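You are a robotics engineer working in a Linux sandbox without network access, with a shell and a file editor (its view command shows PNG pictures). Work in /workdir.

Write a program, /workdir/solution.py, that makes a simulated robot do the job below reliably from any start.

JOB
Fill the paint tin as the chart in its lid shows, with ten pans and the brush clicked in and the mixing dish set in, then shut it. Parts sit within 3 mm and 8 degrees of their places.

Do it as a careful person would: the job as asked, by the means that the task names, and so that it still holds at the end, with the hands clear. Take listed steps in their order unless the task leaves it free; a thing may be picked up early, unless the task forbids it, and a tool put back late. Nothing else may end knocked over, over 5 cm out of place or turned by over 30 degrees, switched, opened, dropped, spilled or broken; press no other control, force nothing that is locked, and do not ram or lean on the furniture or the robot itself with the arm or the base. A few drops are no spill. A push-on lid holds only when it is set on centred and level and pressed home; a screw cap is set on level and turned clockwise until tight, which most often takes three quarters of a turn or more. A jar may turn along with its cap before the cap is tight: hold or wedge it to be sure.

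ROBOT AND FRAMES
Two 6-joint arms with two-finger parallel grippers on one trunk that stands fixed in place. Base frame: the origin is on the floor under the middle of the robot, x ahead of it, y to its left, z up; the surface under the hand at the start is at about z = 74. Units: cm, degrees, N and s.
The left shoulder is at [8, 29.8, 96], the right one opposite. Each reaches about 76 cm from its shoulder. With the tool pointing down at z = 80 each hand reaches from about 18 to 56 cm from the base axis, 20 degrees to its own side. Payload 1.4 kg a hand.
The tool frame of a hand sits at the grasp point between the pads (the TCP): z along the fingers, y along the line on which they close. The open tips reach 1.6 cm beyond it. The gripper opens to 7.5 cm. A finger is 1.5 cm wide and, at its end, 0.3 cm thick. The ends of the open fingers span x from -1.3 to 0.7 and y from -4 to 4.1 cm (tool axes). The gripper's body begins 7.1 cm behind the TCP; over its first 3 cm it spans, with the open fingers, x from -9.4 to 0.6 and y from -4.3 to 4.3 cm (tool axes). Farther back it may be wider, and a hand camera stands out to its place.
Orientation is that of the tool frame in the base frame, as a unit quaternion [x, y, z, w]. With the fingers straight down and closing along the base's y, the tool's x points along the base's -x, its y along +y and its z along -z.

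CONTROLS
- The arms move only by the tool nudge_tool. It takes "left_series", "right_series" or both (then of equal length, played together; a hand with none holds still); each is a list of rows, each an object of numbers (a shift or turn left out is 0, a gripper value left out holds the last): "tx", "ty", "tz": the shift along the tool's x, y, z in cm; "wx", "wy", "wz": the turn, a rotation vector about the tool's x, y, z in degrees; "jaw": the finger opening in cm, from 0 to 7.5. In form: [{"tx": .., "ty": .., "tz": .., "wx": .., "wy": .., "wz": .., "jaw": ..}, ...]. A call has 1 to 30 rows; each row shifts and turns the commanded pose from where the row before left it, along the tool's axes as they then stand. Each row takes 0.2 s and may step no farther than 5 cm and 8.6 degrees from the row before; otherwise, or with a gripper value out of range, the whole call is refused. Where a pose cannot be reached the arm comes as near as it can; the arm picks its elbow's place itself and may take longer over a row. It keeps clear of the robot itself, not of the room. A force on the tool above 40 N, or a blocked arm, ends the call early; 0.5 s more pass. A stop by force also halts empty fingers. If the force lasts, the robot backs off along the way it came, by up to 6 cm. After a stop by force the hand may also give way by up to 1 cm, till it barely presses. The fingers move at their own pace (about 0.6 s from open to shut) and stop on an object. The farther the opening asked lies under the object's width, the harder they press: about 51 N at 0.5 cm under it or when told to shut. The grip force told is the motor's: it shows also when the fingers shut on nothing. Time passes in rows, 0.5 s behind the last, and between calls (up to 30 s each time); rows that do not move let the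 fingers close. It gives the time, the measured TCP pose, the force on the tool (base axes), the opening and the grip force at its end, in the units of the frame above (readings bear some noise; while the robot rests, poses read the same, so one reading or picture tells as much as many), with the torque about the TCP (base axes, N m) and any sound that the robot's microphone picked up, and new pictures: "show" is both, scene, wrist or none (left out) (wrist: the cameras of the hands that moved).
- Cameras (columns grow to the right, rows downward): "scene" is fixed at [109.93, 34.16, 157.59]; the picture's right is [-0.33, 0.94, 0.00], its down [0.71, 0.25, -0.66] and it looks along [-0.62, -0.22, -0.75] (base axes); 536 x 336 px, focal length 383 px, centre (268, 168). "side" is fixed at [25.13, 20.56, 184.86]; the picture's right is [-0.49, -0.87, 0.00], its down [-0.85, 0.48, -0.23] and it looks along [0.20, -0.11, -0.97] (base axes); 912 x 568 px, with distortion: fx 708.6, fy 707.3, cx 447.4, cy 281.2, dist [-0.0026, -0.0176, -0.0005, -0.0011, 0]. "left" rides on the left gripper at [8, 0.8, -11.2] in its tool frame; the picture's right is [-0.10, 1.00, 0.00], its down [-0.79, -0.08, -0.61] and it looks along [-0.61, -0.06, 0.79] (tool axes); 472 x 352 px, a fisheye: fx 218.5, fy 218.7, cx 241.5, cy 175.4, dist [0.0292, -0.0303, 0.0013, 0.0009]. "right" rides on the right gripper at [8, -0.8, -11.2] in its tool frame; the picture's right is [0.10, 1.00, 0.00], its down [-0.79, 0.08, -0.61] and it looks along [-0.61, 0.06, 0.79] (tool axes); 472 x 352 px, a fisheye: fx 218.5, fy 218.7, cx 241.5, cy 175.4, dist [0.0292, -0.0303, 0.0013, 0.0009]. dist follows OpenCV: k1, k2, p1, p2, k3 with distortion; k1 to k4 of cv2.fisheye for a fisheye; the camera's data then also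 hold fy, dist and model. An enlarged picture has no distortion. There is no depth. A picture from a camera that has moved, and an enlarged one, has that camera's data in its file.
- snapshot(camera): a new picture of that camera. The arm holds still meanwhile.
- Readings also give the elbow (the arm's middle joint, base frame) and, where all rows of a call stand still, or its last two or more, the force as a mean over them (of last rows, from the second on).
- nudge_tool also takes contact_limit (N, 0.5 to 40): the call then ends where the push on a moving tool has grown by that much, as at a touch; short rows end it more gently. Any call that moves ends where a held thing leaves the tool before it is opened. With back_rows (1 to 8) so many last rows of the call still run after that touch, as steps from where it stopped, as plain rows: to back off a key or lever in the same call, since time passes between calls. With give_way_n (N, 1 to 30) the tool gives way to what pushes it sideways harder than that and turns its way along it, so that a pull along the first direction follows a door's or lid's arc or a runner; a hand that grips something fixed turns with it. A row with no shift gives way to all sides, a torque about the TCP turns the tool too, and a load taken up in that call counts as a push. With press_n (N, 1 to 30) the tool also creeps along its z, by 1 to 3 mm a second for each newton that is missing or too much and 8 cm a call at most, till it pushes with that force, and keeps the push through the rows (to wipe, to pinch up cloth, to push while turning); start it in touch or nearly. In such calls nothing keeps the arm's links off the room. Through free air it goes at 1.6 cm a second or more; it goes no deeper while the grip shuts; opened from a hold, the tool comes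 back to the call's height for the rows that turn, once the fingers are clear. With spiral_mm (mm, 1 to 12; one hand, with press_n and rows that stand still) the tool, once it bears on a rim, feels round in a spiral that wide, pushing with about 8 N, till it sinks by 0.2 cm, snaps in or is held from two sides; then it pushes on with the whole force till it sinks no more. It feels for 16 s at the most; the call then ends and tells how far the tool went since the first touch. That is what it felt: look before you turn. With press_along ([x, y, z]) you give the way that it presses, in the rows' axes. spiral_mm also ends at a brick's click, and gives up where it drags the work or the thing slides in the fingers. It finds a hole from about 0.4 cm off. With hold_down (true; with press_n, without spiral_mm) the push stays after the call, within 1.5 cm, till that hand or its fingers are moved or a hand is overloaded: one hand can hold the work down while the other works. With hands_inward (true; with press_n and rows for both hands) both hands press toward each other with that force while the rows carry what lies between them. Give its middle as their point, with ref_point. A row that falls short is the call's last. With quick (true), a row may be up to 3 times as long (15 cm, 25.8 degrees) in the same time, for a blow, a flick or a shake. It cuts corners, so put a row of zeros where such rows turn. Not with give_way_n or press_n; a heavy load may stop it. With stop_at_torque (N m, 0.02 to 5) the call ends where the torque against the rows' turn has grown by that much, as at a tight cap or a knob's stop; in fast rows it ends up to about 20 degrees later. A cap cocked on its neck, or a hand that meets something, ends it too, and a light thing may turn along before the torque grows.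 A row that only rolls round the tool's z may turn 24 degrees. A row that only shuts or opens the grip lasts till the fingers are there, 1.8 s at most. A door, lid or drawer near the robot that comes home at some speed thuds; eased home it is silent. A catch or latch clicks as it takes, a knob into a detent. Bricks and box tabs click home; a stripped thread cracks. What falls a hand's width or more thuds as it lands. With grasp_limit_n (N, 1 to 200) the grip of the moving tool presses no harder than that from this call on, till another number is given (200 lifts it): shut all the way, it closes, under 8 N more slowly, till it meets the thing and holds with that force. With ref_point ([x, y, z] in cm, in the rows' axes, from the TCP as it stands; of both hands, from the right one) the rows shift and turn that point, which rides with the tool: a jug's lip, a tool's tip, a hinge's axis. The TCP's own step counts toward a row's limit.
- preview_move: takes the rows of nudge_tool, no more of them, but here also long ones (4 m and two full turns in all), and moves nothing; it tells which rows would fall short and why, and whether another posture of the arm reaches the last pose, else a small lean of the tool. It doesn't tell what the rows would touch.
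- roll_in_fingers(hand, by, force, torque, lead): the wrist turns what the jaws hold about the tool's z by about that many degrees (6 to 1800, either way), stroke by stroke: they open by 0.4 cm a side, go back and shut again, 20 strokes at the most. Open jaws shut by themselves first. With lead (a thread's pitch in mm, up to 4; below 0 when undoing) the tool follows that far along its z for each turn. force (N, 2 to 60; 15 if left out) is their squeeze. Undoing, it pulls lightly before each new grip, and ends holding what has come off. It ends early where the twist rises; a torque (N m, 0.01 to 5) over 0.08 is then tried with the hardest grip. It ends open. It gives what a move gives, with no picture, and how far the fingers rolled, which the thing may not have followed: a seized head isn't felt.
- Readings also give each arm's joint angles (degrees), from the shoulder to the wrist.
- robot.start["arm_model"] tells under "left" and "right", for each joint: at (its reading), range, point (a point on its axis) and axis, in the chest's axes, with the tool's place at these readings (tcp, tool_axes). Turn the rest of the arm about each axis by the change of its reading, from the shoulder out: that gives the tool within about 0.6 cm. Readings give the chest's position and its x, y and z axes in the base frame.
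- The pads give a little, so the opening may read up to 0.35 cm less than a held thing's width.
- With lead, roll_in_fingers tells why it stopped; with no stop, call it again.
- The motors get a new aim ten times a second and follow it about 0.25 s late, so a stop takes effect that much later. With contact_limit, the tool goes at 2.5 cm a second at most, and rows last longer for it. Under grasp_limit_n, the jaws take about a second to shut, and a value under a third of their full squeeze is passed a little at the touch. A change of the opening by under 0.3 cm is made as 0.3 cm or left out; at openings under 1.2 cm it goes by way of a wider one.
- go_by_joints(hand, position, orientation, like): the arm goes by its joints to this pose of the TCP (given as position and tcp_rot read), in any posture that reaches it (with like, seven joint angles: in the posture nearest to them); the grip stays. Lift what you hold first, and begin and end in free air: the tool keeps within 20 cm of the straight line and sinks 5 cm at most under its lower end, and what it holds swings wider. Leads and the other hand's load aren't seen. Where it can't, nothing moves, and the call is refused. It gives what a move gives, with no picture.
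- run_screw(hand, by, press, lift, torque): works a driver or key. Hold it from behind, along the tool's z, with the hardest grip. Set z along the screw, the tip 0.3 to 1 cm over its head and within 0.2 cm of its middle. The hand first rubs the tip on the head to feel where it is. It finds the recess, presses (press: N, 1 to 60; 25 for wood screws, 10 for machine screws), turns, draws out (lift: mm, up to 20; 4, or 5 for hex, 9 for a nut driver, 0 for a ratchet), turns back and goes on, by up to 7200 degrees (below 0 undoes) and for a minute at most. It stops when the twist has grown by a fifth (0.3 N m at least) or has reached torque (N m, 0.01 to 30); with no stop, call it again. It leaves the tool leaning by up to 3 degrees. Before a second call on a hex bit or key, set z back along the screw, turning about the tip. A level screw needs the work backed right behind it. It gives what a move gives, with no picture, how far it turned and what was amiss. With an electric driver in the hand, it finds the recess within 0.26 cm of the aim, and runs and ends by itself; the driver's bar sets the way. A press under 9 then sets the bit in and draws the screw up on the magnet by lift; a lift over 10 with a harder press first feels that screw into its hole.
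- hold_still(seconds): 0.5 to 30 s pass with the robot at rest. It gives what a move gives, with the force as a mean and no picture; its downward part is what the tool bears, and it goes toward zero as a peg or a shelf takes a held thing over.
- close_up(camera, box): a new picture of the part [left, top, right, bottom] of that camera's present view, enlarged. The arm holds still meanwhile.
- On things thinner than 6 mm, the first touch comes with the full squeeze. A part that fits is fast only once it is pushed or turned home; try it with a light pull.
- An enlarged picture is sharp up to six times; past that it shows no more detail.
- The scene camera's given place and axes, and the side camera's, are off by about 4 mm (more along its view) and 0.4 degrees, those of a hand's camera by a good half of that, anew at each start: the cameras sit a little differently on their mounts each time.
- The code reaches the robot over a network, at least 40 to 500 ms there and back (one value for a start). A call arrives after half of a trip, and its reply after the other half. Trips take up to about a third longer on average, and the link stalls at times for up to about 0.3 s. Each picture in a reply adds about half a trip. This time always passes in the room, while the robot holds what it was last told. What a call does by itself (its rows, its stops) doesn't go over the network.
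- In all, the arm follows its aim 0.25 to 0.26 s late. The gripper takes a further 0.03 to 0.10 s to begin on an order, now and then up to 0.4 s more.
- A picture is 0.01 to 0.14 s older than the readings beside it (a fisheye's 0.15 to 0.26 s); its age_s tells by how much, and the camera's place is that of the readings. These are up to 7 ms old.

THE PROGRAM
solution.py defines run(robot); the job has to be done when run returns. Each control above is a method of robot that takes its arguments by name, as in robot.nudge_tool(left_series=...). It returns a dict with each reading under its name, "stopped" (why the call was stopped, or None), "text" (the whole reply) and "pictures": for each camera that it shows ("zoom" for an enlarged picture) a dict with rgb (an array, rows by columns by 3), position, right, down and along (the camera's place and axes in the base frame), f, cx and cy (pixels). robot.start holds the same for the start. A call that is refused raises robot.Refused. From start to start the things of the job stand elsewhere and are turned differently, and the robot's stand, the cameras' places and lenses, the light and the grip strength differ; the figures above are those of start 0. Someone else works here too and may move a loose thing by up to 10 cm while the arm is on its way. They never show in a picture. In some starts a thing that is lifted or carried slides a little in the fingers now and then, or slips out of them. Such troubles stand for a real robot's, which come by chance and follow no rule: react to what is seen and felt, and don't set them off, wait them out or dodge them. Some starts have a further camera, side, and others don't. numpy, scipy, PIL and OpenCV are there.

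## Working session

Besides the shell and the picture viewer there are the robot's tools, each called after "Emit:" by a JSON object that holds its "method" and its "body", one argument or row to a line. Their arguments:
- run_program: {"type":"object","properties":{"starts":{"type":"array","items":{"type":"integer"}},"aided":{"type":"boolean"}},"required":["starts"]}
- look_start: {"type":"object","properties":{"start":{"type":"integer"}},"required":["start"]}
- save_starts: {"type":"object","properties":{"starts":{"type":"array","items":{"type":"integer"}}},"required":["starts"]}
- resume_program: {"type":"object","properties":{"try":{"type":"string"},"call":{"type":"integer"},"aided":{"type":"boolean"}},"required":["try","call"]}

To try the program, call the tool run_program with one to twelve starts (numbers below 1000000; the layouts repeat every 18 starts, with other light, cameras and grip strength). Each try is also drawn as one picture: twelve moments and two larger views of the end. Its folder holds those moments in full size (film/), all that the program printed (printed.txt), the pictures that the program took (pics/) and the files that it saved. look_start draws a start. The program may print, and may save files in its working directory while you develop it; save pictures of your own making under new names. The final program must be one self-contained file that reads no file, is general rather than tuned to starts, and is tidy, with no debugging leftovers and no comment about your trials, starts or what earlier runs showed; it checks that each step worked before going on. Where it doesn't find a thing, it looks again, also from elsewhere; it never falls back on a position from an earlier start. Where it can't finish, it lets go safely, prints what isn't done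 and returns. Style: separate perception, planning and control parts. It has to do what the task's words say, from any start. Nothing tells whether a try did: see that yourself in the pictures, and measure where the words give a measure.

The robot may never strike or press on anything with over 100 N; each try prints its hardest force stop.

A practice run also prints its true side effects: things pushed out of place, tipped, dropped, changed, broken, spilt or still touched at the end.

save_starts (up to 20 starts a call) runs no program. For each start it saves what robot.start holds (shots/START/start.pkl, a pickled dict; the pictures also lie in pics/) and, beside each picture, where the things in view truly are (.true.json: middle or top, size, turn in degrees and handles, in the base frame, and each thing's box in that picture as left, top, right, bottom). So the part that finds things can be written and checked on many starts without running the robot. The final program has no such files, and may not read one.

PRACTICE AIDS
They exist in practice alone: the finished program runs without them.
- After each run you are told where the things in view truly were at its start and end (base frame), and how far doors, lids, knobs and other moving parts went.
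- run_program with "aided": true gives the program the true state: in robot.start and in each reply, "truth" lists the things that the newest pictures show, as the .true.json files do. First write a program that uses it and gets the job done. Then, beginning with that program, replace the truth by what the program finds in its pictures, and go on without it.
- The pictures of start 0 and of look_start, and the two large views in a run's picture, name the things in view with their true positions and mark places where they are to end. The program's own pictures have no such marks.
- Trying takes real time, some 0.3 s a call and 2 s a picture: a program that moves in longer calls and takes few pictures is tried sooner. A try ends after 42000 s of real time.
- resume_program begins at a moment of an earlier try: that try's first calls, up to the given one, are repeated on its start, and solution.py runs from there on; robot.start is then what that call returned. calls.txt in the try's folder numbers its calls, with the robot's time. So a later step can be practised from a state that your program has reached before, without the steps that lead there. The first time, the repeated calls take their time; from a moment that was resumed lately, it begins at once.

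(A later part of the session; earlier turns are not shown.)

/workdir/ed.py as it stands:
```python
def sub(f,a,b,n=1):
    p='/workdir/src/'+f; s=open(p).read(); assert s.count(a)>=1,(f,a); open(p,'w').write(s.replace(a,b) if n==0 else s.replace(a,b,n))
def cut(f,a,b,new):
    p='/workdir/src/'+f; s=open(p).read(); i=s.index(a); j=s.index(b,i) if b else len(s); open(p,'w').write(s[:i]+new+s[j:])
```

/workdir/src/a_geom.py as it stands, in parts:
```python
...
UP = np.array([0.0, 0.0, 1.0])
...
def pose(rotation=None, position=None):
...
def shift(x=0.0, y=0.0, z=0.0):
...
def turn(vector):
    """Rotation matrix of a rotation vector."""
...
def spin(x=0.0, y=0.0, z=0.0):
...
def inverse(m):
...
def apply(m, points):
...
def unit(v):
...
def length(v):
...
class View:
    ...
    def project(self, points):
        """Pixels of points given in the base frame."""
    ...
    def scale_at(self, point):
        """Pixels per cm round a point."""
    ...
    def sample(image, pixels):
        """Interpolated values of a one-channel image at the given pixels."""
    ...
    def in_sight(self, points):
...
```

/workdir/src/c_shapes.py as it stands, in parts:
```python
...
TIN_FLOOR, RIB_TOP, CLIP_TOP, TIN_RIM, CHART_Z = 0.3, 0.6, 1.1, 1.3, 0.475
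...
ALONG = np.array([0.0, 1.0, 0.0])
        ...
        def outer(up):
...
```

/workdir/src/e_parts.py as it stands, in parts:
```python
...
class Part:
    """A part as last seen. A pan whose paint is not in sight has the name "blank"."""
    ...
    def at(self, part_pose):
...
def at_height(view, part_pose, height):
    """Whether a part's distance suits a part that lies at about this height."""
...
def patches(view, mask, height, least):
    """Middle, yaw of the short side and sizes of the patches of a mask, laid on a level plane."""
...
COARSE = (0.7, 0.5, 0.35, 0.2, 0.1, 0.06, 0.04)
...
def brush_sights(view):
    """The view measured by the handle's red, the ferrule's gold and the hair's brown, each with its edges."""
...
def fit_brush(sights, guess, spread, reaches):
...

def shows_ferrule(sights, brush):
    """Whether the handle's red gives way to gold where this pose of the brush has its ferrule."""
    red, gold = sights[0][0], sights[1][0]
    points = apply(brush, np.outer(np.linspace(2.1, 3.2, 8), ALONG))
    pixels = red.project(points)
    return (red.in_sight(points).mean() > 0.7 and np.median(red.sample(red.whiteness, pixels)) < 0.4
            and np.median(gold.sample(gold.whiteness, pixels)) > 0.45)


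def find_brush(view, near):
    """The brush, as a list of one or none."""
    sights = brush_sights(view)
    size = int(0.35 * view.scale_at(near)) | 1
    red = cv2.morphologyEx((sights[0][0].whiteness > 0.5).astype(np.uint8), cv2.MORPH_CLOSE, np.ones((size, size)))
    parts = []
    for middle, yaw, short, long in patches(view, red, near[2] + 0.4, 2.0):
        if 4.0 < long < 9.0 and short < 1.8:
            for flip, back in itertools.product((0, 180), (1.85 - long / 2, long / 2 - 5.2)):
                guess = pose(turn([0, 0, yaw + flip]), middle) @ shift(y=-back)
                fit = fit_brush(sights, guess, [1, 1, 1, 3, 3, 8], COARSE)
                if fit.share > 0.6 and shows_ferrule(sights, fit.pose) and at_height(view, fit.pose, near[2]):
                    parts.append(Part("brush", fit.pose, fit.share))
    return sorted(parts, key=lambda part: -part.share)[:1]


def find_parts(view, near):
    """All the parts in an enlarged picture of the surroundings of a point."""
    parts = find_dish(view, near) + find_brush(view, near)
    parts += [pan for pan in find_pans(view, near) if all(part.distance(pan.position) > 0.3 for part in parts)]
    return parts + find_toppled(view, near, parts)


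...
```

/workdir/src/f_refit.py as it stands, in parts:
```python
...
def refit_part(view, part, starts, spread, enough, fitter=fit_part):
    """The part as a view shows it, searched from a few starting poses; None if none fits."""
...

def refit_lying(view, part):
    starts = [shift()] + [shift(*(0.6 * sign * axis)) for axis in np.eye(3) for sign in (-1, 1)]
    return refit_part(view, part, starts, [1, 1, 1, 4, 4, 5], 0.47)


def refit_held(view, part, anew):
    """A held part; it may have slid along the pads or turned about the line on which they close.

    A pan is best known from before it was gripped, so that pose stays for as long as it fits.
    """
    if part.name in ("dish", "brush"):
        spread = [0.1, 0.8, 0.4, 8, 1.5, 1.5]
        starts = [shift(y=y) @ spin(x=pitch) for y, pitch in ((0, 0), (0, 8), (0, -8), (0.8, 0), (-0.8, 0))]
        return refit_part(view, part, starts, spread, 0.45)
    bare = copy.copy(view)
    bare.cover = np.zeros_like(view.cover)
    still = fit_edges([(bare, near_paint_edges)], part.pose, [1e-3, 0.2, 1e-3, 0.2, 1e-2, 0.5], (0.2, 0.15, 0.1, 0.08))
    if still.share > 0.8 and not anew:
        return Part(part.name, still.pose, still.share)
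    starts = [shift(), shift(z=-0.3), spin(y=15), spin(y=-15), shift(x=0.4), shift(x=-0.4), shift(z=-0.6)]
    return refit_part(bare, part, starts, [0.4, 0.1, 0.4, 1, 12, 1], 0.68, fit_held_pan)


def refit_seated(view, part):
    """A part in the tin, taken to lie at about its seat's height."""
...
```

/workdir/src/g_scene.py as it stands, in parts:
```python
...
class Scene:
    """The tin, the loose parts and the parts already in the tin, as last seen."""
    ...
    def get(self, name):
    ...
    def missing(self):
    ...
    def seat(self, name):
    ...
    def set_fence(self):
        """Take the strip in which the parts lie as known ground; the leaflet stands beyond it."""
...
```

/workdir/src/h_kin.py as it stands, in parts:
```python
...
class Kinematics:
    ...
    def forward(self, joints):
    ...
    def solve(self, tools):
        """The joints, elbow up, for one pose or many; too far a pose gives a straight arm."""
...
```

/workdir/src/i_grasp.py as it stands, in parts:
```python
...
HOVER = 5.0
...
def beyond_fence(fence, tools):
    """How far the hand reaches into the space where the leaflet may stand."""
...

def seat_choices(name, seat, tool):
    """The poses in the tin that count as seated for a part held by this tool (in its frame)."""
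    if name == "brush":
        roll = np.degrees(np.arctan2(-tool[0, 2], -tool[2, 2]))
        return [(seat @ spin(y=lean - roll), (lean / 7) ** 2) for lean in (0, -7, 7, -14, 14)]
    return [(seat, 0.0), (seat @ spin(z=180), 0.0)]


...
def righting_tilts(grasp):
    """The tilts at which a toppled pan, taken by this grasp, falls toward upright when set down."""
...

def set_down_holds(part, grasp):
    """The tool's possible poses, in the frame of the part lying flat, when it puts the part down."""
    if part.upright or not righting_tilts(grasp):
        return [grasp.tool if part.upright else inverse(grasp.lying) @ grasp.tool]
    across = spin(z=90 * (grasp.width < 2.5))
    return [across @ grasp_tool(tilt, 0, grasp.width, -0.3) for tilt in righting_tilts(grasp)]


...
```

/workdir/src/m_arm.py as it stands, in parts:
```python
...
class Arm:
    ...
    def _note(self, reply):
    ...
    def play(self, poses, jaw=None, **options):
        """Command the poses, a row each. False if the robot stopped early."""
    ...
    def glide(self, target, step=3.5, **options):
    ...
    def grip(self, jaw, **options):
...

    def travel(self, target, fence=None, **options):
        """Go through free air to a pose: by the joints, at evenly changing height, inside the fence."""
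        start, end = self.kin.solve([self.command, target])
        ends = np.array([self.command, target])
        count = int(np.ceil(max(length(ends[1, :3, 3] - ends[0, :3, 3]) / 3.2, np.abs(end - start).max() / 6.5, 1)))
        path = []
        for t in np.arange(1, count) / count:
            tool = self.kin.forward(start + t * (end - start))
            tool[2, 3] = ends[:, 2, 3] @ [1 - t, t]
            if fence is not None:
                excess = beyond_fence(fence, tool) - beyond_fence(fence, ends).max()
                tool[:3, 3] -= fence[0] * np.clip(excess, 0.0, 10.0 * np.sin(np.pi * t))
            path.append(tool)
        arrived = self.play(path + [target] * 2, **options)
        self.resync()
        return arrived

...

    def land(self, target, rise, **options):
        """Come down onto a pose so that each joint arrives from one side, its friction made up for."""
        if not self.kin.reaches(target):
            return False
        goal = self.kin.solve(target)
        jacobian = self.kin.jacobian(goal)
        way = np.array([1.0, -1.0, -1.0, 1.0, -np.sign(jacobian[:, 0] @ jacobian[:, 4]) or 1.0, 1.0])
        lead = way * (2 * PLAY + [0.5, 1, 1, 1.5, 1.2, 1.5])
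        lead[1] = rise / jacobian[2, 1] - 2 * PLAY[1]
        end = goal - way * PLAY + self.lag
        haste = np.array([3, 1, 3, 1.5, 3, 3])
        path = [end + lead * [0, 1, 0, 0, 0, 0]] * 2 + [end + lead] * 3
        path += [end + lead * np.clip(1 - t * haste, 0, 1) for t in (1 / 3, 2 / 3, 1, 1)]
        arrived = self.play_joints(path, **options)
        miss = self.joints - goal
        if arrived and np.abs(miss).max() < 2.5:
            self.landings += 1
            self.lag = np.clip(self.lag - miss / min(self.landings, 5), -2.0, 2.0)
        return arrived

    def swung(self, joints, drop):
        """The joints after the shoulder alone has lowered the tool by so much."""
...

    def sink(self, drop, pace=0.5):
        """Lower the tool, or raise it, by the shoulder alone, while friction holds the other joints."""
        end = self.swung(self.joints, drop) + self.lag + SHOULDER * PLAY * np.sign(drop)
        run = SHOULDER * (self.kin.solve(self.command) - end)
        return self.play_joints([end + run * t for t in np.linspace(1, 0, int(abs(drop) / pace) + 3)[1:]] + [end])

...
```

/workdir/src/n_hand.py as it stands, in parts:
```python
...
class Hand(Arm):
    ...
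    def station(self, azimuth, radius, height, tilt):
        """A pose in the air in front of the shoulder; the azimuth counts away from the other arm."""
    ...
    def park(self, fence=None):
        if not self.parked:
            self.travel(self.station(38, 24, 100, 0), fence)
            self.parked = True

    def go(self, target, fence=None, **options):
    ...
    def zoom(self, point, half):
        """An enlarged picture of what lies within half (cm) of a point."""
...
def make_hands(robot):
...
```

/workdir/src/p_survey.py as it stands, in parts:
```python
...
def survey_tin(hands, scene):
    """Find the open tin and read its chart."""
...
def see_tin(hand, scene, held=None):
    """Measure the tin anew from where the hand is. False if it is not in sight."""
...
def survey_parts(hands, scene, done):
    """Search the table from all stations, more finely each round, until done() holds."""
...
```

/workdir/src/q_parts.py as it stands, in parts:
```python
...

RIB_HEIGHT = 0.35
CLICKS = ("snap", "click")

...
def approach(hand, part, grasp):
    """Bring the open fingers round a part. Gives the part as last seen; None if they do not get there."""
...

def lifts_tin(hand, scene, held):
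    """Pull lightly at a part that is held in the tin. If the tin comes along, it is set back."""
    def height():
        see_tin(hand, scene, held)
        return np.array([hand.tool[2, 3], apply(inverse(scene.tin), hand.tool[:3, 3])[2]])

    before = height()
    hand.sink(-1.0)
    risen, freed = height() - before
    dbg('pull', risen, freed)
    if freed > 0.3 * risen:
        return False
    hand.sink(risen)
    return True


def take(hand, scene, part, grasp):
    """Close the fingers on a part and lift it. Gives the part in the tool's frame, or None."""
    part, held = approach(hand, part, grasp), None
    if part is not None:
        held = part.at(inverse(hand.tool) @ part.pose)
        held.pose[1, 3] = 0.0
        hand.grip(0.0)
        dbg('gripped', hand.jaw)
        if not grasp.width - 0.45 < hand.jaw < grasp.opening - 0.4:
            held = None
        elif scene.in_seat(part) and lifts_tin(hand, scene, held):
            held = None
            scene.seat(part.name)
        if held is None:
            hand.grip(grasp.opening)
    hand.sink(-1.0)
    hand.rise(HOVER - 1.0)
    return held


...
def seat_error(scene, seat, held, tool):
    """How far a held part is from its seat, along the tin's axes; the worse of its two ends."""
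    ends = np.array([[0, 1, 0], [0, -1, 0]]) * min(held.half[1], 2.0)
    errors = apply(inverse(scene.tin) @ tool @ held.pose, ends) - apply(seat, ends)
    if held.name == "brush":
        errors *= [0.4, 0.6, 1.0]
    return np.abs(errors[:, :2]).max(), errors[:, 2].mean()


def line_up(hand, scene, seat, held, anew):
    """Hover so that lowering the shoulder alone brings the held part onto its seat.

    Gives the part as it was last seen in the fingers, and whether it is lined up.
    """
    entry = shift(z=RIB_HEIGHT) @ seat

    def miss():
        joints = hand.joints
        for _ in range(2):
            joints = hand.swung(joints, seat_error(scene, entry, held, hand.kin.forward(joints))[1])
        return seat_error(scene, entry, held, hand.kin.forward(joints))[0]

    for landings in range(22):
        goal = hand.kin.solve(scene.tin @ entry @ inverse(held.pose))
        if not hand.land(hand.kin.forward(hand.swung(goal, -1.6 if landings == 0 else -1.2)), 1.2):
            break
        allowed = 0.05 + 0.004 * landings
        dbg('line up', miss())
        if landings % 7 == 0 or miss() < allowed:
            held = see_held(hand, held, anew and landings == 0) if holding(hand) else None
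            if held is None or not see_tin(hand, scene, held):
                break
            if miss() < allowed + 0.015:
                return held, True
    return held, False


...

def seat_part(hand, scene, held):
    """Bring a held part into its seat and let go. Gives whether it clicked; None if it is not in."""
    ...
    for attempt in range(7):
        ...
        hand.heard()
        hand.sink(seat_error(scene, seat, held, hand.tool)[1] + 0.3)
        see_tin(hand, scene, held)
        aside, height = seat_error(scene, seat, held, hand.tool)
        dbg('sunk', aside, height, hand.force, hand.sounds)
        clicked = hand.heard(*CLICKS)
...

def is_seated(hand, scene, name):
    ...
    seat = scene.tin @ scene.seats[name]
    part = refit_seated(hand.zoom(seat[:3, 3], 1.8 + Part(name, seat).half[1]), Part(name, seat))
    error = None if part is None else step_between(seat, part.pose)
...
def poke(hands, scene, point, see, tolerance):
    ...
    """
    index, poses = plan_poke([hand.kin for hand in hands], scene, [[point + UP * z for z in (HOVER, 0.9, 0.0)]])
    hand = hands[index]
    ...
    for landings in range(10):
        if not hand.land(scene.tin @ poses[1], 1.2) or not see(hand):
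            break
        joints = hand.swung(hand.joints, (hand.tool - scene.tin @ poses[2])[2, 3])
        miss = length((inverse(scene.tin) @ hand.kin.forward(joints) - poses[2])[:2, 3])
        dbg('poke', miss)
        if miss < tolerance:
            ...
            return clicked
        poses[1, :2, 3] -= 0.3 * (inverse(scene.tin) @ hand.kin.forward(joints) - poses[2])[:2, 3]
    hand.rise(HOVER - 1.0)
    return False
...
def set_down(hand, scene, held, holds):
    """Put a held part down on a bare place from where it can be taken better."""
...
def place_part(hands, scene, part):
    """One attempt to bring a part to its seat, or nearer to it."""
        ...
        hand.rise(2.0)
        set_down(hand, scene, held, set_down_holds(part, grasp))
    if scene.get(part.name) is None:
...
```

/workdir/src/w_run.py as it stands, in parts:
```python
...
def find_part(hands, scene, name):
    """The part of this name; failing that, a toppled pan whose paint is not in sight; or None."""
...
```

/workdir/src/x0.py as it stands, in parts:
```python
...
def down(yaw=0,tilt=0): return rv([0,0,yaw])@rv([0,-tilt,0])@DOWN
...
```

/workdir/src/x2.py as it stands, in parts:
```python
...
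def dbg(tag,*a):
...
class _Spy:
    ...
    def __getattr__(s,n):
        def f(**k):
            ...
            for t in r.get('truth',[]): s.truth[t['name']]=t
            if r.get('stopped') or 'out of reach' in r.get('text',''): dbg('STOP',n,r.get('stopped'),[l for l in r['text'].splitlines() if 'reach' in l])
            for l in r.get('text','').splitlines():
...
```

View /workdir/v/m.png

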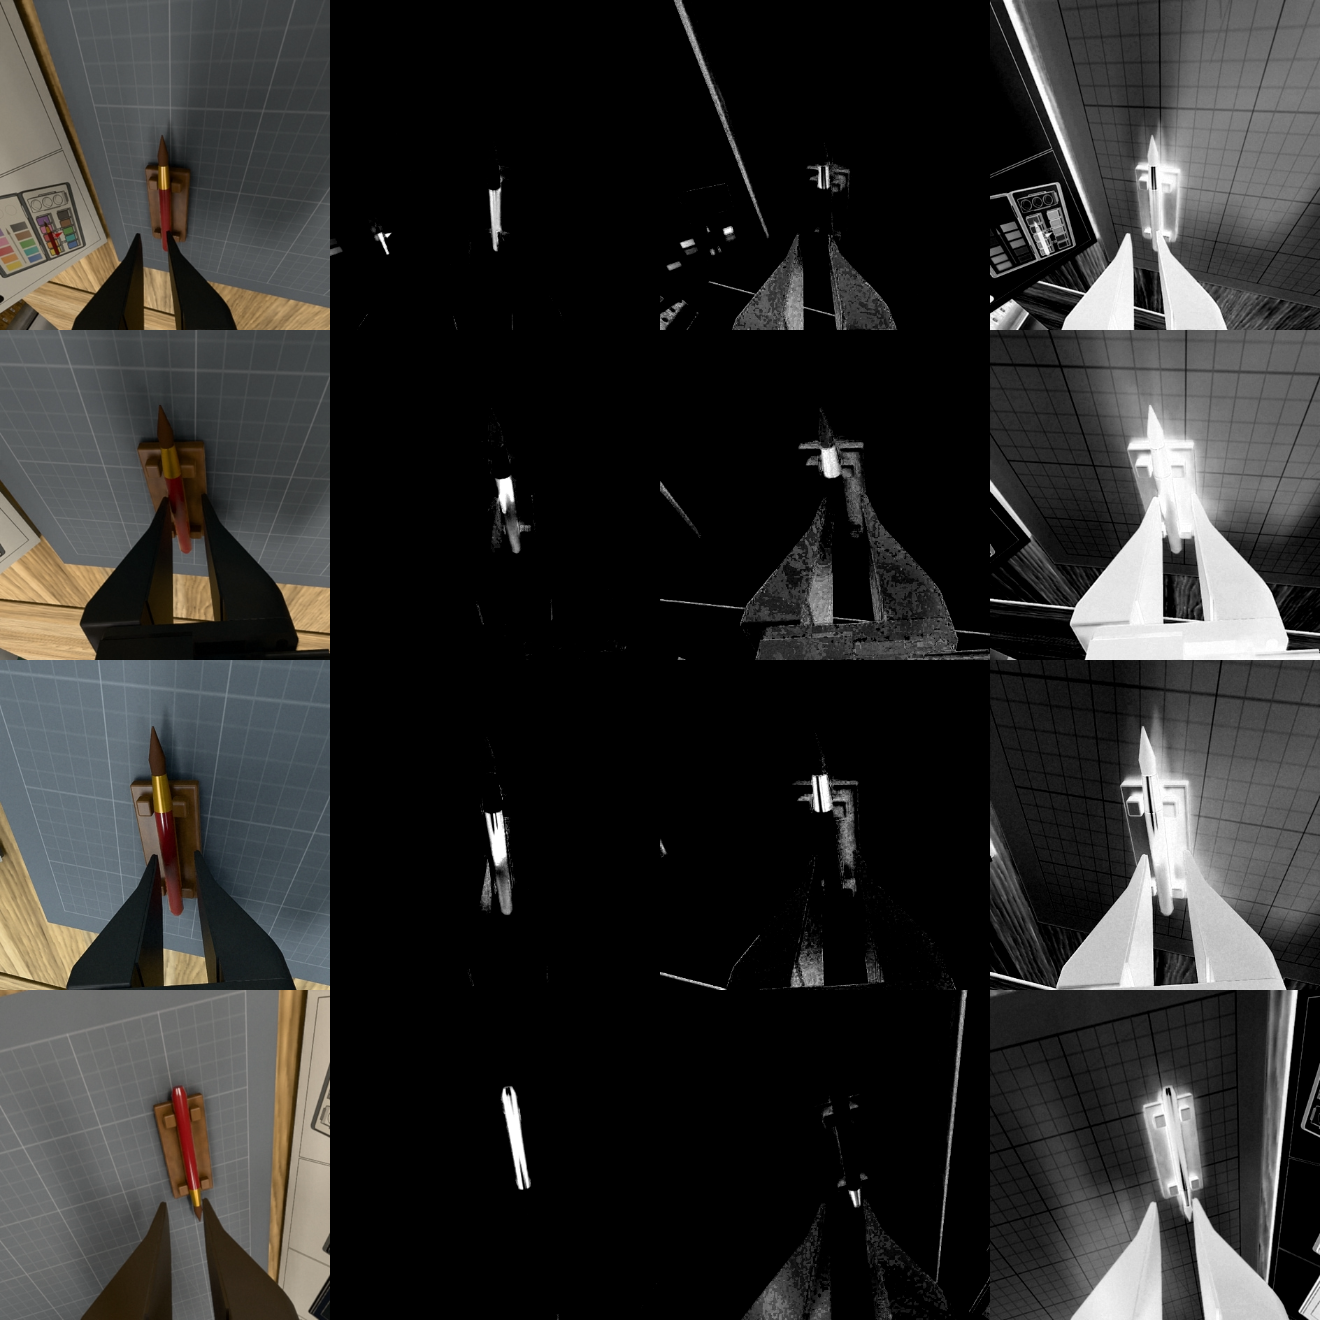

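```bash
cd /workdir; cat > /tmp/p.py <<'E'
from ed import *
cut('e_parts.py','def shows_ferrule','def find_parts','''def shows_ferrule(sights, brush):
    """Whether the handle's red gives way to gold where this pose of the brush has its ferrule."""
    red, gold = sights[0][0], sights[1][0]
    points = np.concatenate([apply(brush, np.outer(np.linspace(2.1, 3.2, 8), ALONG) + [x, 0, 0]) for x in (-0.2, 0, 0.2)])
    pixels = red.project(points)[red.in_sight(points)]
    return (len(pixels) > 7 and np.median(red.sample(red.whiteness, pixels)) < 0.4
            and np.percentile(gold.sample(gold.whiteness, pixels), 65) > 0.5)


def find_brush(view, near):
    """The brush, as a list of one or none."""
    sights = brush_sights(view)
    size = int(0.35 * view.scale_at(near)) | 1
    red = cv2.morphologyEx((sights[0][0].whiteness > 0.5).astype(np.uint8), cv2.MORPH_CLOSE, np.ones((size, size)))
    parts = []
    for middle, yaw, short, long in patches(view, red, near[2] + 0.4, 1.5):
        if 2.2 * short < long < 10.0 and short < 1.8:
            for flip, back in itertools.product((0, 180), (1.85 - long / 2, long / 2 - 5.2)):
                guess = pose(turn([0, 0, yaw + flip]), middle) @ shift(y=-back)
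                fit = fit_brush(sights, guess, [1.5, 1.5, 1.5, 3, 3, 8], (1.2, 0.9) + COARSE)
                if fit.share > 0.6 and shows_ferrule(sights, fit.pose) and at_height(view, fit.pose, near[2] + 0.4):
                    parts.append(Part("brush", fit.pose, fit.share))
    return sorted(parts, key=lambda part: -part.share)[:1]


''')
E
python3 /tmp/p.py; python3 t37.py | cut -c1-100
```

```text
29_0 8 0.88 [63.9 43.3 76.2] pitch 3.3 free z 76.3 pitch 5.1 [-0.05 -0.01] eye [35. 15. 35.]
29_0 196 0.91 [64.4 45.3 75.7] pitch 2.9 free z 75.7 pitch 3.1 [-0.03 -0.02] eye [ 3. -4. 21.]
29_0 197 0.85 [64.4 45.3 75.5] pitch 2.7 free z 75.5 pitch 2.8 [-0.02 -0.03] eye [ 3. -7. 16.]
29_0 198 0.84 [64.6 45.2 75.4] pitch 2.8 free z 75.4 pitch 3.0 [-0.02 -0.01] eye [ 3. -7. 14.]
29_0 200 0.96 [63.9 45.2 76.1] pitch 0.5 free z 76.1 pitch 0.6 [-0.06 -0.01] eye [ 4. 11. 13.]
29_0 201 0.89 [63.8 45.2 75.8] pitch 2.8 free z 75.8 pitch 3.2 [-0.06 -0.02] eye [ 3. 10. 10.]
29_0 204 0.88 [60.4 45.1 76.1] pitch -1.1 free z 76.4 pitch -3.8 [-0.04 -0.04] eye [ -2. -13.  15.]
29_0 205 0.92 [60.5 44.7 75.9] pitch 1.6 free z 75.9 pitch 1.7 [-0.03 -0.04] eye [  2. -10.  15.]
29_0 206 0.87 [60.2 44.9 75.7] pitch 1.9 free z 75.5 pitch 3.2 [-0.02 -0.03] eye [  2. -11.  11.]
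29_0 209 0.88 [59.7 45.2 75.8] pitch 1.2 free z 76.1 pitch 5.7 [-0.04 -0.  ] eye [ 2. 11. 16.]
29_0 210 None
29_0 212 0.70 [59.7 45.1 75.8] pitch 0.7 free z 75.8 pitch 0.6 [-0.07  0.  ] eye [ 2. 10. 10.]
29_8 8 0.81 [71.3 36.4 78.5] pitch -0.9 free z 78.5 pitch -0.8 [-0.02 -0.01] eye [43.  2. 33.]
29_8 438 None
29_8 442 0.95 [70.9 36.  77.6] pitch 0.3 free z 77.7 pitch 0.4 [-0.06 -0.04] eye [ 6. 11. 13.]
29_8 443 0.89 [70.  35.9 77.3] pitch 2.1 free z 77.3 pitch 2.9 [-0.06 -0.03] eye [ 4. 10.  8.]
29_8 445 0.94 [69.1 36.2 77.4] pitch 1.0 free z 77.4 pitch 1.0 [-0.06  0.01] eye [ 5.  8. 13.]
29_8 448 0.87 [67.  35.3 77.1] pitch 0.5 free z 77.1 pitch 0.5 [-0.05 -0.  ] eye [ 2. 10. 12.]
29_8 453 1.00 [66.6 35.9 77.1] pitch 1.8 free z 77.1 pitch 3.5 [-0.05 -0.01] eye [ 5.  7. 16.]
29_8 454 None
29_8 455 0.78 [66.6 35.7 77. ] pitch 1.7 free z 77.0 pitch 1.7 [-0.05 -0.02] eye [ 5.  8. 11.]
29_15 12 0.86 [63.6 40.3 75.5] pitch 1.5 free z 75.5 pitch 1.5 [-0.04 -0.03] eye [35.  7. 36.]
29_15 240 0.91 [64.1 40.1 75.8] pitch 0.2 free z 75.8 pitch 0.6 [-0.03 -0.04] eye [  3. -10.  19.]
29_15 241 None
29_15 242 None
29_15 243 0.88 [63.9 40.6 75.8] pitch 0.8 free z 75.8 pitch 0.8 [-0.03 -0.02] eye [22.  4. 25.]
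```

```bash
cd /workdir; cat > /tmp/p.py <<'E'
from ed import *
# arm
cut('m_arm.py','    def travel(','    def land(','''    def route(self, target, fence):
        """Poses through free air to a target: by the joints, at evenly changing height, inside the fence."""
        ends = np.array([self.command, target])
        start, end = self.kin.solve(ends)
        count = int(np.ceil(max(length(ends[1, :3, 3] - ends[0, :3, 3]) / 3.2, np.abs(end - start).max() / 6.5, 1)))
        path = []
        for t in np.arange(1, count) / count:
            tool = self.kin.forward(start + t * (end - start))
            tool[2, 3] = ends[:, 2, 3] @ [1 - t, t]
            if fence is not None:
                excess = beyond_fence(fence, tool) - beyond_fence(fence, ends).max()
                tool[:3, 3] -= fence[0] * np.clip(excess, 0.0, 10.0 * np.sin(np.pi * t))
            path.append(tool)
        return path + [target] * 2

    def travel(self, target, fence=None, **options):
        """Go through free air to a pose; after a stop, go on from a little higher and nearer."""
        for _ in range(3):
            arrived = self.play(self.route(target, fence), **options)
            if arrived or not self.reply["stopped"]:
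                break
            inward = unit((self.kin.shoulder - self.tool[:3, 3]) * [1, 1, 0])
            self.glide(pose(position=2.0 * (UP + inward)) @ self.tool, step=1.0)
        self.resync()
        return arrived

    def resync(self):
        """Name the commanded pose outright, so that the rows' rounding does not add up."""
        try:
            self._note(self.robot.go_by_joints(
                hand=self.side, position=self.command[:3, 3].tolist(),
                orientation=Rotation.from_matrix(self.command[:3, :3]).as_quat().tolist(),
                like=np.insert(self.kin.solve(self.command), 2, 0.0).tolist()))
            stopped = self.reply["stopped"]
        except self.robot.Refused:
            stopped = True
        if stopped:
            self.command = self.tool.copy()
        self.landings = min(self.landings, 1)

''')
sub('m_arm.py','    def sink(','''    def aim(self, target, height, **options):
        """Hover at a height from which the shoulder alone would lower the tool to a pose."""
        return self.land(self.kin.forward(self.swung(self.kin.solve(target), -height)), 1.2, **options)

    def sunk_to(self, target):
        """Where the tool would be if the shoulder alone lowered it to the height of a pose."""
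        joints = self.joints
        for _ in range(2):
            joints = self.swung(joints, (self.kin.forward(joints) - target)[2, 3])
        return self.kin.forward(joints)

    def sink(''')
sub('n_hand.py','''            self.travel(self.station(38, 24, 100, 0), fence)
            self.parked = True
''','''            self.parked = self.travel(self.station(38, 24, 100, 0), fence)
''')
# parts
sub('q_parts.py','RIB_HEIGHT = 0.35\n','RIB_HEIGHT, ON_CLIPS = 0.35, 0.12\n')
sub('q_parts.py','def lifts_tin','''def approach_brush(hand, part, grasp):
    """Lower the open fingers astride the brush onto what it lies on. Gives the brush, or None."""
    def refit():
        return refit_lying(hand.zoom(part.position, 1.5 + part.half[1]), part)

    def miss():
        return grasp.miss(part, hand.sunk_to(part.pose @ grasp.tool))

    for looks in range(6):
        for _ in range(4 if looks else 1):
            if not hand.aim(part.pose @ grasp.tool, 1.3 if looks else 2.0, jaw=grasp.opening):
                return None
            if miss() < 0.5 + 0.1 * looks:
                break
        part = refit()
        dbg('aim', part and (part.share, miss(), part.position))
        if part is None:
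            return None
        if looks and miss() < 0.7 + 0.1 * looks:
            hand.sink((hand.tool - part.pose @ grasp.tool)[2, 3] + 0.7)
            part = refit()
            dbg('astride', part and (part.share, (hand.tool - part.pose @ grasp.tool)[:3, 3], miss()))
            if part is None or (hand.tool - part.pose @ grasp.tool)[2, 3] < 0.4 and miss() < 2.0:
                return part
            hand.sink(-1.5)
    return None


def lifts_tin''')
sub('q_parts.py','''    part, held = approach(hand, part, grasp), None
    if part is not None:
        held = part.at(inverse(hand.tool) @ part.pose)
        held.pose[1, 3] = 0.0
        hand.grip(0.0)
''','''    part, held = (approach_brush if part.name == "brush" else approach)(hand, part, grasp), None
    if part is not None:
        tool = hand.tool
        hand.grip(0.0)
        held = in_fingers(part, hand.tool if part.name == "brush" else tool)
''')
sub('i_grasp.py','def seat_choices','''def roll_of(tool):
    """How far a tool, given in the brush's frame, leans round the brush."""
    return np.degrees(np.arctan2(-tool[0, 2], -tool[2, 2]))


def in_fingers(part, tool):
    """The part in the tool's frame, once the fingers have closed on it."""
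    held = inverse(tool) @ part.pose
    held[1, 3] = 0.0
    return part.at(held @ spin(y=roll_of(inverse(held))) if part.name == "brush" else held)


def seat_choices''')
sub('i_grasp.py','''        roll = np.degrees(np.arctan2(-tool[0, 2], -tool[2, 2]))
        return [(seat @ spin(y=lean - roll)''','''        return [(seat @ spin(y=lean - roll_of(tool))''')
sub('q_parts.py','''        goal = hand.kin.solve(scene.tin @ entry @ inverse(held.pose))
        if not hand.land(hand.kin.forward(hand.swung(goal, -1.6 if landings == 0 else -1.2)), 1.2):''','''        if not hand.aim(scene.tin @ entry @ inverse(held.pose), 1.2 if landings else 1.6):''')
sub('q_parts.py','''        joints = hand.joints
        for _ in range(2):
            joints = hand.swung(joints, seat_error(scene, entry, held, hand.kin.forward(joints))[1])
        return seat_error(scene, entry, held, hand.kin.forward(joints))[0]
''','''        return seat_error(scene, entry, held, hand.sunk_to(scene.tin @ entry @ inverse(held.pose)))[0]
''')
sub('q_parts.py','errors *= [0.4, 0.6, 1.0]','errors *= [0.7, 0.6, 1.0]')
sub('q_parts.py','''        hand.sink(seat_error(scene, seat, held, hand.tool)[1] + 0.3)
        see_tin(hand, scene, held)
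        aside, height = seat_error(scene, seat, held, hand.tool)
''','''        hand.sink(seat_error(scene, seat, held, hand.tool)[1] + (0.7 if held.name == "brush" else 0.3))
        see_tin(hand, scene, held)
        aside, height = seat_error(scene, seat, held, hand.tool)
        if held.name == "brush" and height < 0.55:
            dbg('on clips', aside, height)
            held = nearer_or_farther(hand, scene, held, ON_CLIPS - height)
            aside, height = seat_error(scene, seat, held, hand.tool)
''')
sub('q_parts.py','def seat_part','''def nearer_or_farther(hand, scene, held, rise):
    """The held part, slid along the camera's line of sight until it is higher by so much."""
    ray = held.position - hand.mount[:3, 3]
    return held.at(pose(position=ray * rise / (hand.tool[:3, :3] @ ray @ scene.tin[:3, 2])) @ held.pose)


def seat_part''')
sub('q_parts.py','''        if not hand.land(scene.tin @ poses[1], 1.2) or not see(hand):
            break
        joints = hand.swung(hand.joints, (hand.tool - scene.tin @ poses[2])[2, 3])
        miss = length((inverse(scene.tin) @ hand.kin.forward(joints) - poses[2])[:2, 3])
''','''        if not hand.aim(scene.tin @ poses[1], 0.9) or not see(hand):
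            break
        miss = length((inverse(scene.tin) @ hand.sunk_to(scene.tin @ poses[1]) - poses[1])[:2, 3])
''')
sub('q_parts.py','''        poses[1, :2, 3] -= 0.3 * (inverse(scene.tin) @ hand.kin.forward(joints) - poses[2])[:2, 3]
''','')
sub('q_parts.py','[[point + UP * z for z in (HOVER, 0.9, 0.0)]]','[[point + UP * HOVER, point]]')
sub('q_parts.py','set_down(hand, scene, held, set_down_holds(part, grasp))','set_down(hand, scene, held, [inverse(held.pose)] if part.upright else righting_holds(grasp))')
cut('i_grasp.py','def set_down_holds','    across = spin','''def righting_holds(grasp):
    """The tool's possible poses, in the frame of a pan lying flat, when it puts a toppled pan down."""
    if not righting_tilts(grasp):
        return [inverse(grasp.lying) @ grasp.tool]
''')
cut('f_refit.py','def refit_lying','    bare = copy','''def refit_lying(view, part):
    starts = [shift()] + [shift(*(0.6 * sign * axis)) for axis in np.eye(3) for sign in (-1, 1)]
    return refit_part(view, part, starts, [1, 1, 1, 2 if part.name == "brush" else 4, 4, 5], 0.47)


def refit_held(view, part, anew):
    """A held part; it may have slid along the pads or turned about the line on which they close.

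    Pans and the brush are best known from before, so their pose stays for as long as it fits.
    """
    if part.name == "brush" and not anew:
        still = refit_part(view, part, [shift()], [0.1, 0.3, 1e-3, 0.5, 1, 1.5], 0.68)
        if still is not None:
            return still
    if part.name in ("dish", "brush"):
        spread = [0.1, 0.8, 0.4, 8, 1.5, 1.5]
        starts = [shift(y=y) @ spin(x=pitch) for y, pitch in ((0, 0), (0, 8), (0, -8), (0.8, 0), (-0.8, 0))]
        return refit_part(view, part, starts, spread, 0.45)
''')
sub('q_parts.py','''    part = refit_seated(hand.zoom(seat[:3, 3], 1.8 + Part(name, seat).half[1]), Part(name, seat))''','''    part = Part(name, seat @ shift(z=0.08))
    part = refit_seated(hand.zoom(part.position, 1.8 + part.half[1]), part)''')
sub('x2.py',"dbg('STOP',n,r.get('stopped'),[l for l in r['text'].splitlines() if 'reach' in l])","h='left' if 'left' in str(r.get('stopped') or k) else 'right'; dbg('STOP',n,str(r.get('stopped'))[:70],[l[:110] for l in r['text'].splitlines() if 'reach' in l],np.round(r[h+'_joint angles']),r[h+'_contact_force'])")
E
python3 /tmp/p.py; cat > e.py <<'E'
def TRUE(hand):
    r=SPY.r.nudge_tool(**{hand.side+'_series':[{}]},show='both'); T={t['name']:t for t in r.get('truth',[])}
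    if 'pocket brush' not in T or 'paint tin' not in T: return None
    t,b=T['paint tin'],T['pocket brush']; return apply(inverse(pose(turn([0,0,t['yaw']]),np.array(t['centre'])-[0,0,.6])),b['centre']),b['yaw']-t['yaw'],b.get('tilt'),T.get('brush rest',{}).get('centre')
def run(robot):
    global BRUSH_SEAT
    hands, scene = make_hands(robot), Scene()
    survey_tin(hands, scene)
    survey_parts(hands, scene, lambda: not scene.missing()); scene.set_fence()
    global click_in
    click_in=lambda *a:False
    for x in (-2.4,-2.4,-2.75,-3.1,-2.05,-3.45):
        BRUSH_SEAT=shift(x, 0, TIN_FLOOR + 0.45) @ spin(z=-90)
        part=find_part(hands,scene,'brush'); dbg('PART',x,part.position)
        place_part(hands,scene,part); dbg('TRUE',TRUE(hands[0]))
        if 'brush' in scene.seated: break
E
python3 build.py e.py src/x2.py
```

```text
(no output)
```

Emit:
{"method": "run_program", "body": {
  "starts": [0,15],
  "aided": true
}}

```text
start 0: the program ran to its end; ended at 89 s after 71 calls; force stops 0; side effects: none; picture: runs/030_start0/film.png
truly, at the start (base frame, cm): paint tin middle [43.9, 14.4, 75.4], turned 58.0 degrees; mixing dish middle [66.7, 15.8, 75.3], turned 33.0 degrees; yellow paint pan middle [64.1, 32.8, 75.3], turned -132.0 degrees; orange paint pan middle [58.9, -4.4, 75.3], turned -87.0 degrees; red paint pan middle [46.6, 38.3, 75.3], turned 85.0 degrees; pink paint pan middle [42.0, -15.2, 75.3], turned -122.0 degrees; purple paint pan middle [51.5, 34.2, 75.3], turned 50.0 degrees; blue paint pan middle [49.7, -8.4, 75.3], turned 43.0 degrees; teal paint pan middle [53.6, -26.2, 75.3], turned 0.0 degrees; green paint pan middle [69.0, 25.7, 75.3], turned -161.0 degrees; brown paint pan middle [66.6, 1.7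, 75.3], turned -122.0 degrees; black paint pan middle [50.1, 48.4, 75.3], turned 55.0 degrees; pocket brush middle [64.2, 45.2, 75.8], turned -90.0 degrees; paint tin lid middle [33.9, 20.7, 75.4], turned to 180.0 degrees (shut 0.0, open 180.0); white paint pan middle [48.6, -19.8, 75.3], turned -91.0 degrees; grey paint pan middle [56.1, 33.3, 75.3], turned -80.0 degrees
truly, at the end (base frame, cm): paint tin middle [43.9, 14.4, 75.4], turned 58.0 degrees; mixing dish middle [66.7, 15.8, 75.3], turned 33.0 degrees; yellow paint pan middle [64.1, 32.8, 75.3], turned -132.0 degrees; orange paint pan middle [58.9, -4.4, 75.3], turned -87.0 degrees; red paint pan middle [46.6, 38.3, 75.3], turned 85.0 degrees; pink paint pan middle [42.0, -15.2, 75.3], turned -122.0 degrees; purple paint pan middle [51.5, 34.2, 75.3], turned 50.0 degrees; blue paint pan middle [49.7, -8.4, 75.3], turned 43.0 degrees; teal paint pan middle [53.6, -26.2, 75.3], turned 0.0 degrees; green paint pan middle [69.0, 25.7, 75.3], turned -161.0 degrees; brown paint pan middle [66.6, 1.7, 75.3], turned -122.0 degrees; black paint pan middle [50.1, 48.4, 75.3], turned 55.0 degrees; pocket brush middle [42.6, 12.3, 75.8], turned 57.0 degrees; paint tin lid middle [33.9, 20.7, 75.4], turned to 180.0 degrees (shut 0.0, open 180.0); grey work mat middle [56.0, 10.0, 74.4], turned -90.0 degrees; grey paint pan middle [56.1, 33.3, 75.3], turned -80.0 degrees
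truly, parts that move: paint tin lid turns from 0 (shut) to 180 (open) degrees: 180 at the start, 180 to 180 on the way, 180 at the end
10|8|0 fingers 0.80 [-0.39  0.17  0.28]
17|14|1 fingers 0.88 [-0.23 -0.06  0.1 ]
20|18|3 tin (1.00 412 [42.45 13.95 74.75])
23|22|5 spot [63.7  31.22 75.2 ] 30.48 ((grey 0.95) (yellow 0.91) (blank 0.73))
23|23|6 spot [46.9  37.52 75.2 ] 22.78 ((purple 1.00) (red 0.95) (blank 0.74))
23|24|7 spot [63.1  16.52 75.2 ] 10.43 ((dish 0.93) (blank 0.75))
23|25|8 spot [64.6  40.82 75.2 ] 8.35 ((brush 0.87) (blank 0.82))
23|26|9 spot [42.7  54.32 75.2 ] 6.14 ()
23|27|10 spot [51.1  47.42 75.2 ] 5.98 ((black 0.99))
23|28|11 spot [68.2  23.42 75.2 ] 5.66 ((green 0.78))
31|32|13 spot [ 46.68 -20.69  75.2 ] 24.90 ((pink 0.99) (teal 0.65) (teal 0.61) (blank 0.95))
31|33|14 spot [57.78 -5.69 75.2 ] 23.46 ((orange 0.83))
31|34|15 spot [48.48 -9.59 75.2 ] 13.64 ((blue 0.81) (blue 0.61) (blank 0.94))
31|35|16 spot [40.68 36.61 75.2 ] 13.07 ((red 0.95) (purple 0.69))
31|36|17 spot [65.58  0.01 75.2 ] 8.15 ((brown 0.74))
31|36|17 PART -2.40 [63.98 43.28 76.15]
40|39|18 hover brush ((brush 0.92)) [-0.42 -1.84 -0.49  0.68  0.05  1.81]
40|39|18 plan 4.39 -10 16 0.90 True
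44|41|19 aim (0.89 1.11 [64.47 45.29 75.47])
52|45|20 aim (0.91 0.31 [64.46 45.25 75.48])
54|47|21 astride (0.87 [0.15 0.1  0.22] 0.39)
56|48|21 gripped 0.78
67|53|22 see tin (1.00 312 [ 0.71 -1.07  0.2  -0.6   1.38  0.44] [0.34])
70|54|22 line up 0.14
70|55|23 held (0.85 [-0.01  0.   -0.   -0.09  0.    0.8 ])
70|56|24 see tin (1.00 318 [ 0.45  0.11 -0.05 -0.11 -0.27  0.17] [0.43])
73|57|24 line up 0.05
73|58|25 held (0.84 [ 0.01 -0.09  0.   -0.    0.   -0.11])
73|59|26 see tin (1.00 348 [-0.02  0.01 -0.   -0.09  0.04  0.06] [0.54])
76|61|27 see tin (1.00 297 [-0.08  0.07 -0.06  0.14  0.17  0.  ] [0.51])
76|61|27 on clips 0.01 0.05
76|61|27 sunk 0.02 0.12 [-3.3  0.7  4.2] ()
78|62|27 press 6 [-2.7  0.1  7.3] ()
79|63|27 press 11 [-3.   1.  13.3] ()
81|64|27 press 16 [-3.3  1.4 17.1] (heard: snap)
87|69|28 see tin (1.00 355 [-0.1  -0.11  0.17 -0.18 -0.09 -0.04] [0.54])
87|70|29 seated brush (0.89 [ 0.   -0.03  0.08  0.8   0.   -0.83])
87|70|29 DONE brush True True
87|70|29 TRUE ([-2.47 -0.01  1.  ] -1.00 3 None)

start 15: the program ran to its end; ended at 110 s after 81 calls; force stops 0; side effects: none; picture: runs/030_start15/film.png
truly, at the start (base frame, cm): paint tin middle [48.5, 7.0, 75.4], turned -90.0 degrees; mixing dish middle [47.9, 28.5, 75.3], turned -20.0 degrees; yellow paint pan middle [58.3, 32.2, 75.3], turned -65.0 degrees; orange paint pan middle [60.2, -28.6, 75.3], turned 61.0 degrees; red paint pan middle [50.8, 40.7, 75.3], turned -82.0 degrees; pink paint pan middle [37.7, 1.1, 74.5], turned 38.0 degrees; purple paint pan middle [42.5, 42.1, 75.3], turned 52.0 degrees; blue paint pan middle [47.2, -29.5, 75.3], turned 112.0 degrees; teal paint pan middle [68.3, -10.6, 75.3], turned -88.0 degrees; green paint pan middle [41.4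, 32.6, 75.3], turned -110.0 degrees; brown paint pan middle [61.6, -3.9, 75.3], turned 114.0 degrees; black paint pan middle [55.5, 41.1, 75.3], turned 46.0 degrees; pocket brush middle [64.2, 40.2, 75.8], turned -90.0 degrees; white paint pan middle [48.6, -24.8, 75.3], turned -91.0 degrees
truly, at the end (base frame, cm): paint tin middle [48.5, 7.0, 75.4], turned -90.0 degrees; mixing dish middle [47.9, 28.5, 75.3], turned -20.0 degrees; yellow paint pan middle [58.3, 32.2, 75.3], turned -65.0 degrees; orange paint pan middle [60.2, -28.6, 75.3], turned 61.0 degrees; red paint pan middle [50.8, 40.7, 75.3], turned -82.0 degrees; pink paint pan middle [37.7, 1.1, 74.5], turned 38.0 degrees; purple paint pan middle [42.5, 42.1, 75.3], turned 52.0 degrees; blue paint pan middle [47.2, -29.5, 75.3], turned 112.0 degrees; teal paint pan middle [68.3, -10.6, 75.3], turned -88.0 degrees; green paint pan middle [41.4, 32.6, 75.3], turned -110.0 degrees; brown paint pan middle [61.6, -3.9, 75.3], turned 114.0 degrees; black paint pan middle [55.5, 41.1, 75.3], turned 45.0 degrees; pocket brush middle [48.5, 9.5, 75.8], turned -91.0 degrees; grey work mat middle [56.0, 5.0, 74.4], turned -90.0 degrees; paint tin lid middle [60.3, 7.0, 75.4], turned to 180.0 degrees (shut 0.0, open 180.0); grey paint pan middle [56.1, 28.3, 75.3], turned -80.0 degrees
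truly, parts that move: paint tin lid turns from 0 (shut) to 180 (open) degrees: 180 at the start, 180 to 180 on the way, 180 at the end
11|8|0 fingers 0.88 [-0.08 -0.05  0.05]
18|14|1 fingers 0.86 [-0.11  0.29  0.35]
21|18|3 tin None
26|22|5 tin (1.00 338 [48.29  7.31 74.68])
31|26|7 spot [58.24 32.36 75.2 ] 25.40 ((grey 0.99) (yellow 0.90))
31|27|8 spot [50.44 40.76 75.2 ] 23.22 ((red 0.96) (black 0.88))
31|28|9 spot [46.84 25.16 75.2 ] 18.11 ((dish 0.99) (blank 0.77) (blank 0.70))
31|29|10 spot [42.64 41.96 75.2 ] 10.40 ((purple 0.96))
31|30|11 spot [41.74 32.36 75.2 ] 6.87 ((dish 1.00) (green 0.99))
31|31|12 spot [62.44 43.46 75.2 ] 6.34 ((brush 0.88) (black 0.99))
31|32|13 spot [41.14 49.76 75.2 ] 6.31 ()
31|33|14 spot [51.94 64.16 75.2 ] 5.11 ()
41|37|16 spot [ 48.93 -24.15  75.2 ] 13.50 ((blue 0.69) (blank 0.93))
41|38|17 spot [67.83 -9.75 75.2 ] 8.64 ((brown 0.75) (teal 0.63))
41|39|18 spot [37.23  1.65 75.2 ] 5.01 ((pink 0.95))
52|45|20 spot [ 61.44 -29.38  75.2 ] 28.30 ((orange 0.86) (blank 1.00))
52|45|20 PART -2.40 [63.69 40.34 75.34]
67|51|21 hover brush ((brush 0.93) (black 0.86)) [-0.48  0.26  0.42  0.05  0.    0.58]
67|51|21 plan 3.32 4 16 0.90 True
71|53|22 aim (0.89 0.63 [64.05 40.31 75.35])
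74|55|23 aim (0.89 0.48 [64.18 40.28 75.67])
76|57|24 astride (0.86 [-0.11 -0.11 -0.01] 0.53)
78|58|24 gripped 0.78
86|63|25 see tin (1.00 331 [ 0.21  0.21  0.5  -0.15  0.11  0.03] [0.63])
89|64|25 line up 0.07
89|65|26 held (0.80 [-0.05  0.03 -0.   -0.19  0.    0.63])
89|66|27 see tin (1.00 326 [ 0.06 -0.01 -0.12 -0.13 -0.21 -0.08] [0.63])
92|67|27 line up 0.02
92|68|28 held (0.74 [-0.    0.01 -0.   -0.13 -0.   -0.03])
92|69|29 see tin (1.00 295 [ 0.01  0.    0.01  0.09 -0.02 -0.03] [0.54])
95|71|30 see tin (1.00 287 [ 0.05 -0.06 -0.03 -0.01  0.17 -0.04] [0.52])
95|71|30 on clips 0.03 0.20
95|71|30 sunk 0.07 0.12 [-2.7  1.6  3.9] ()
98|72|30 press 6 [-2.8  3.1  7. ] ()
99|73|30 press 11 [-2.6  1.6 11.7] ()
101|74|30 press 16 [-3.   3.1 18.2] (heard: snap)
108|79|31 see tin (1.00 335 [ 0.09 -0.04  0.16 -0.03 -0.02 -0.13] [0.73])
108|80|32 seated brush (0.86 [-0.    0.09  0.08 -0.79  0.   -0.74])
108|80|32 DONE brush True True
108|80|32 TRUE ([-2.5  0.   1. ] -1.00 2 None)
```

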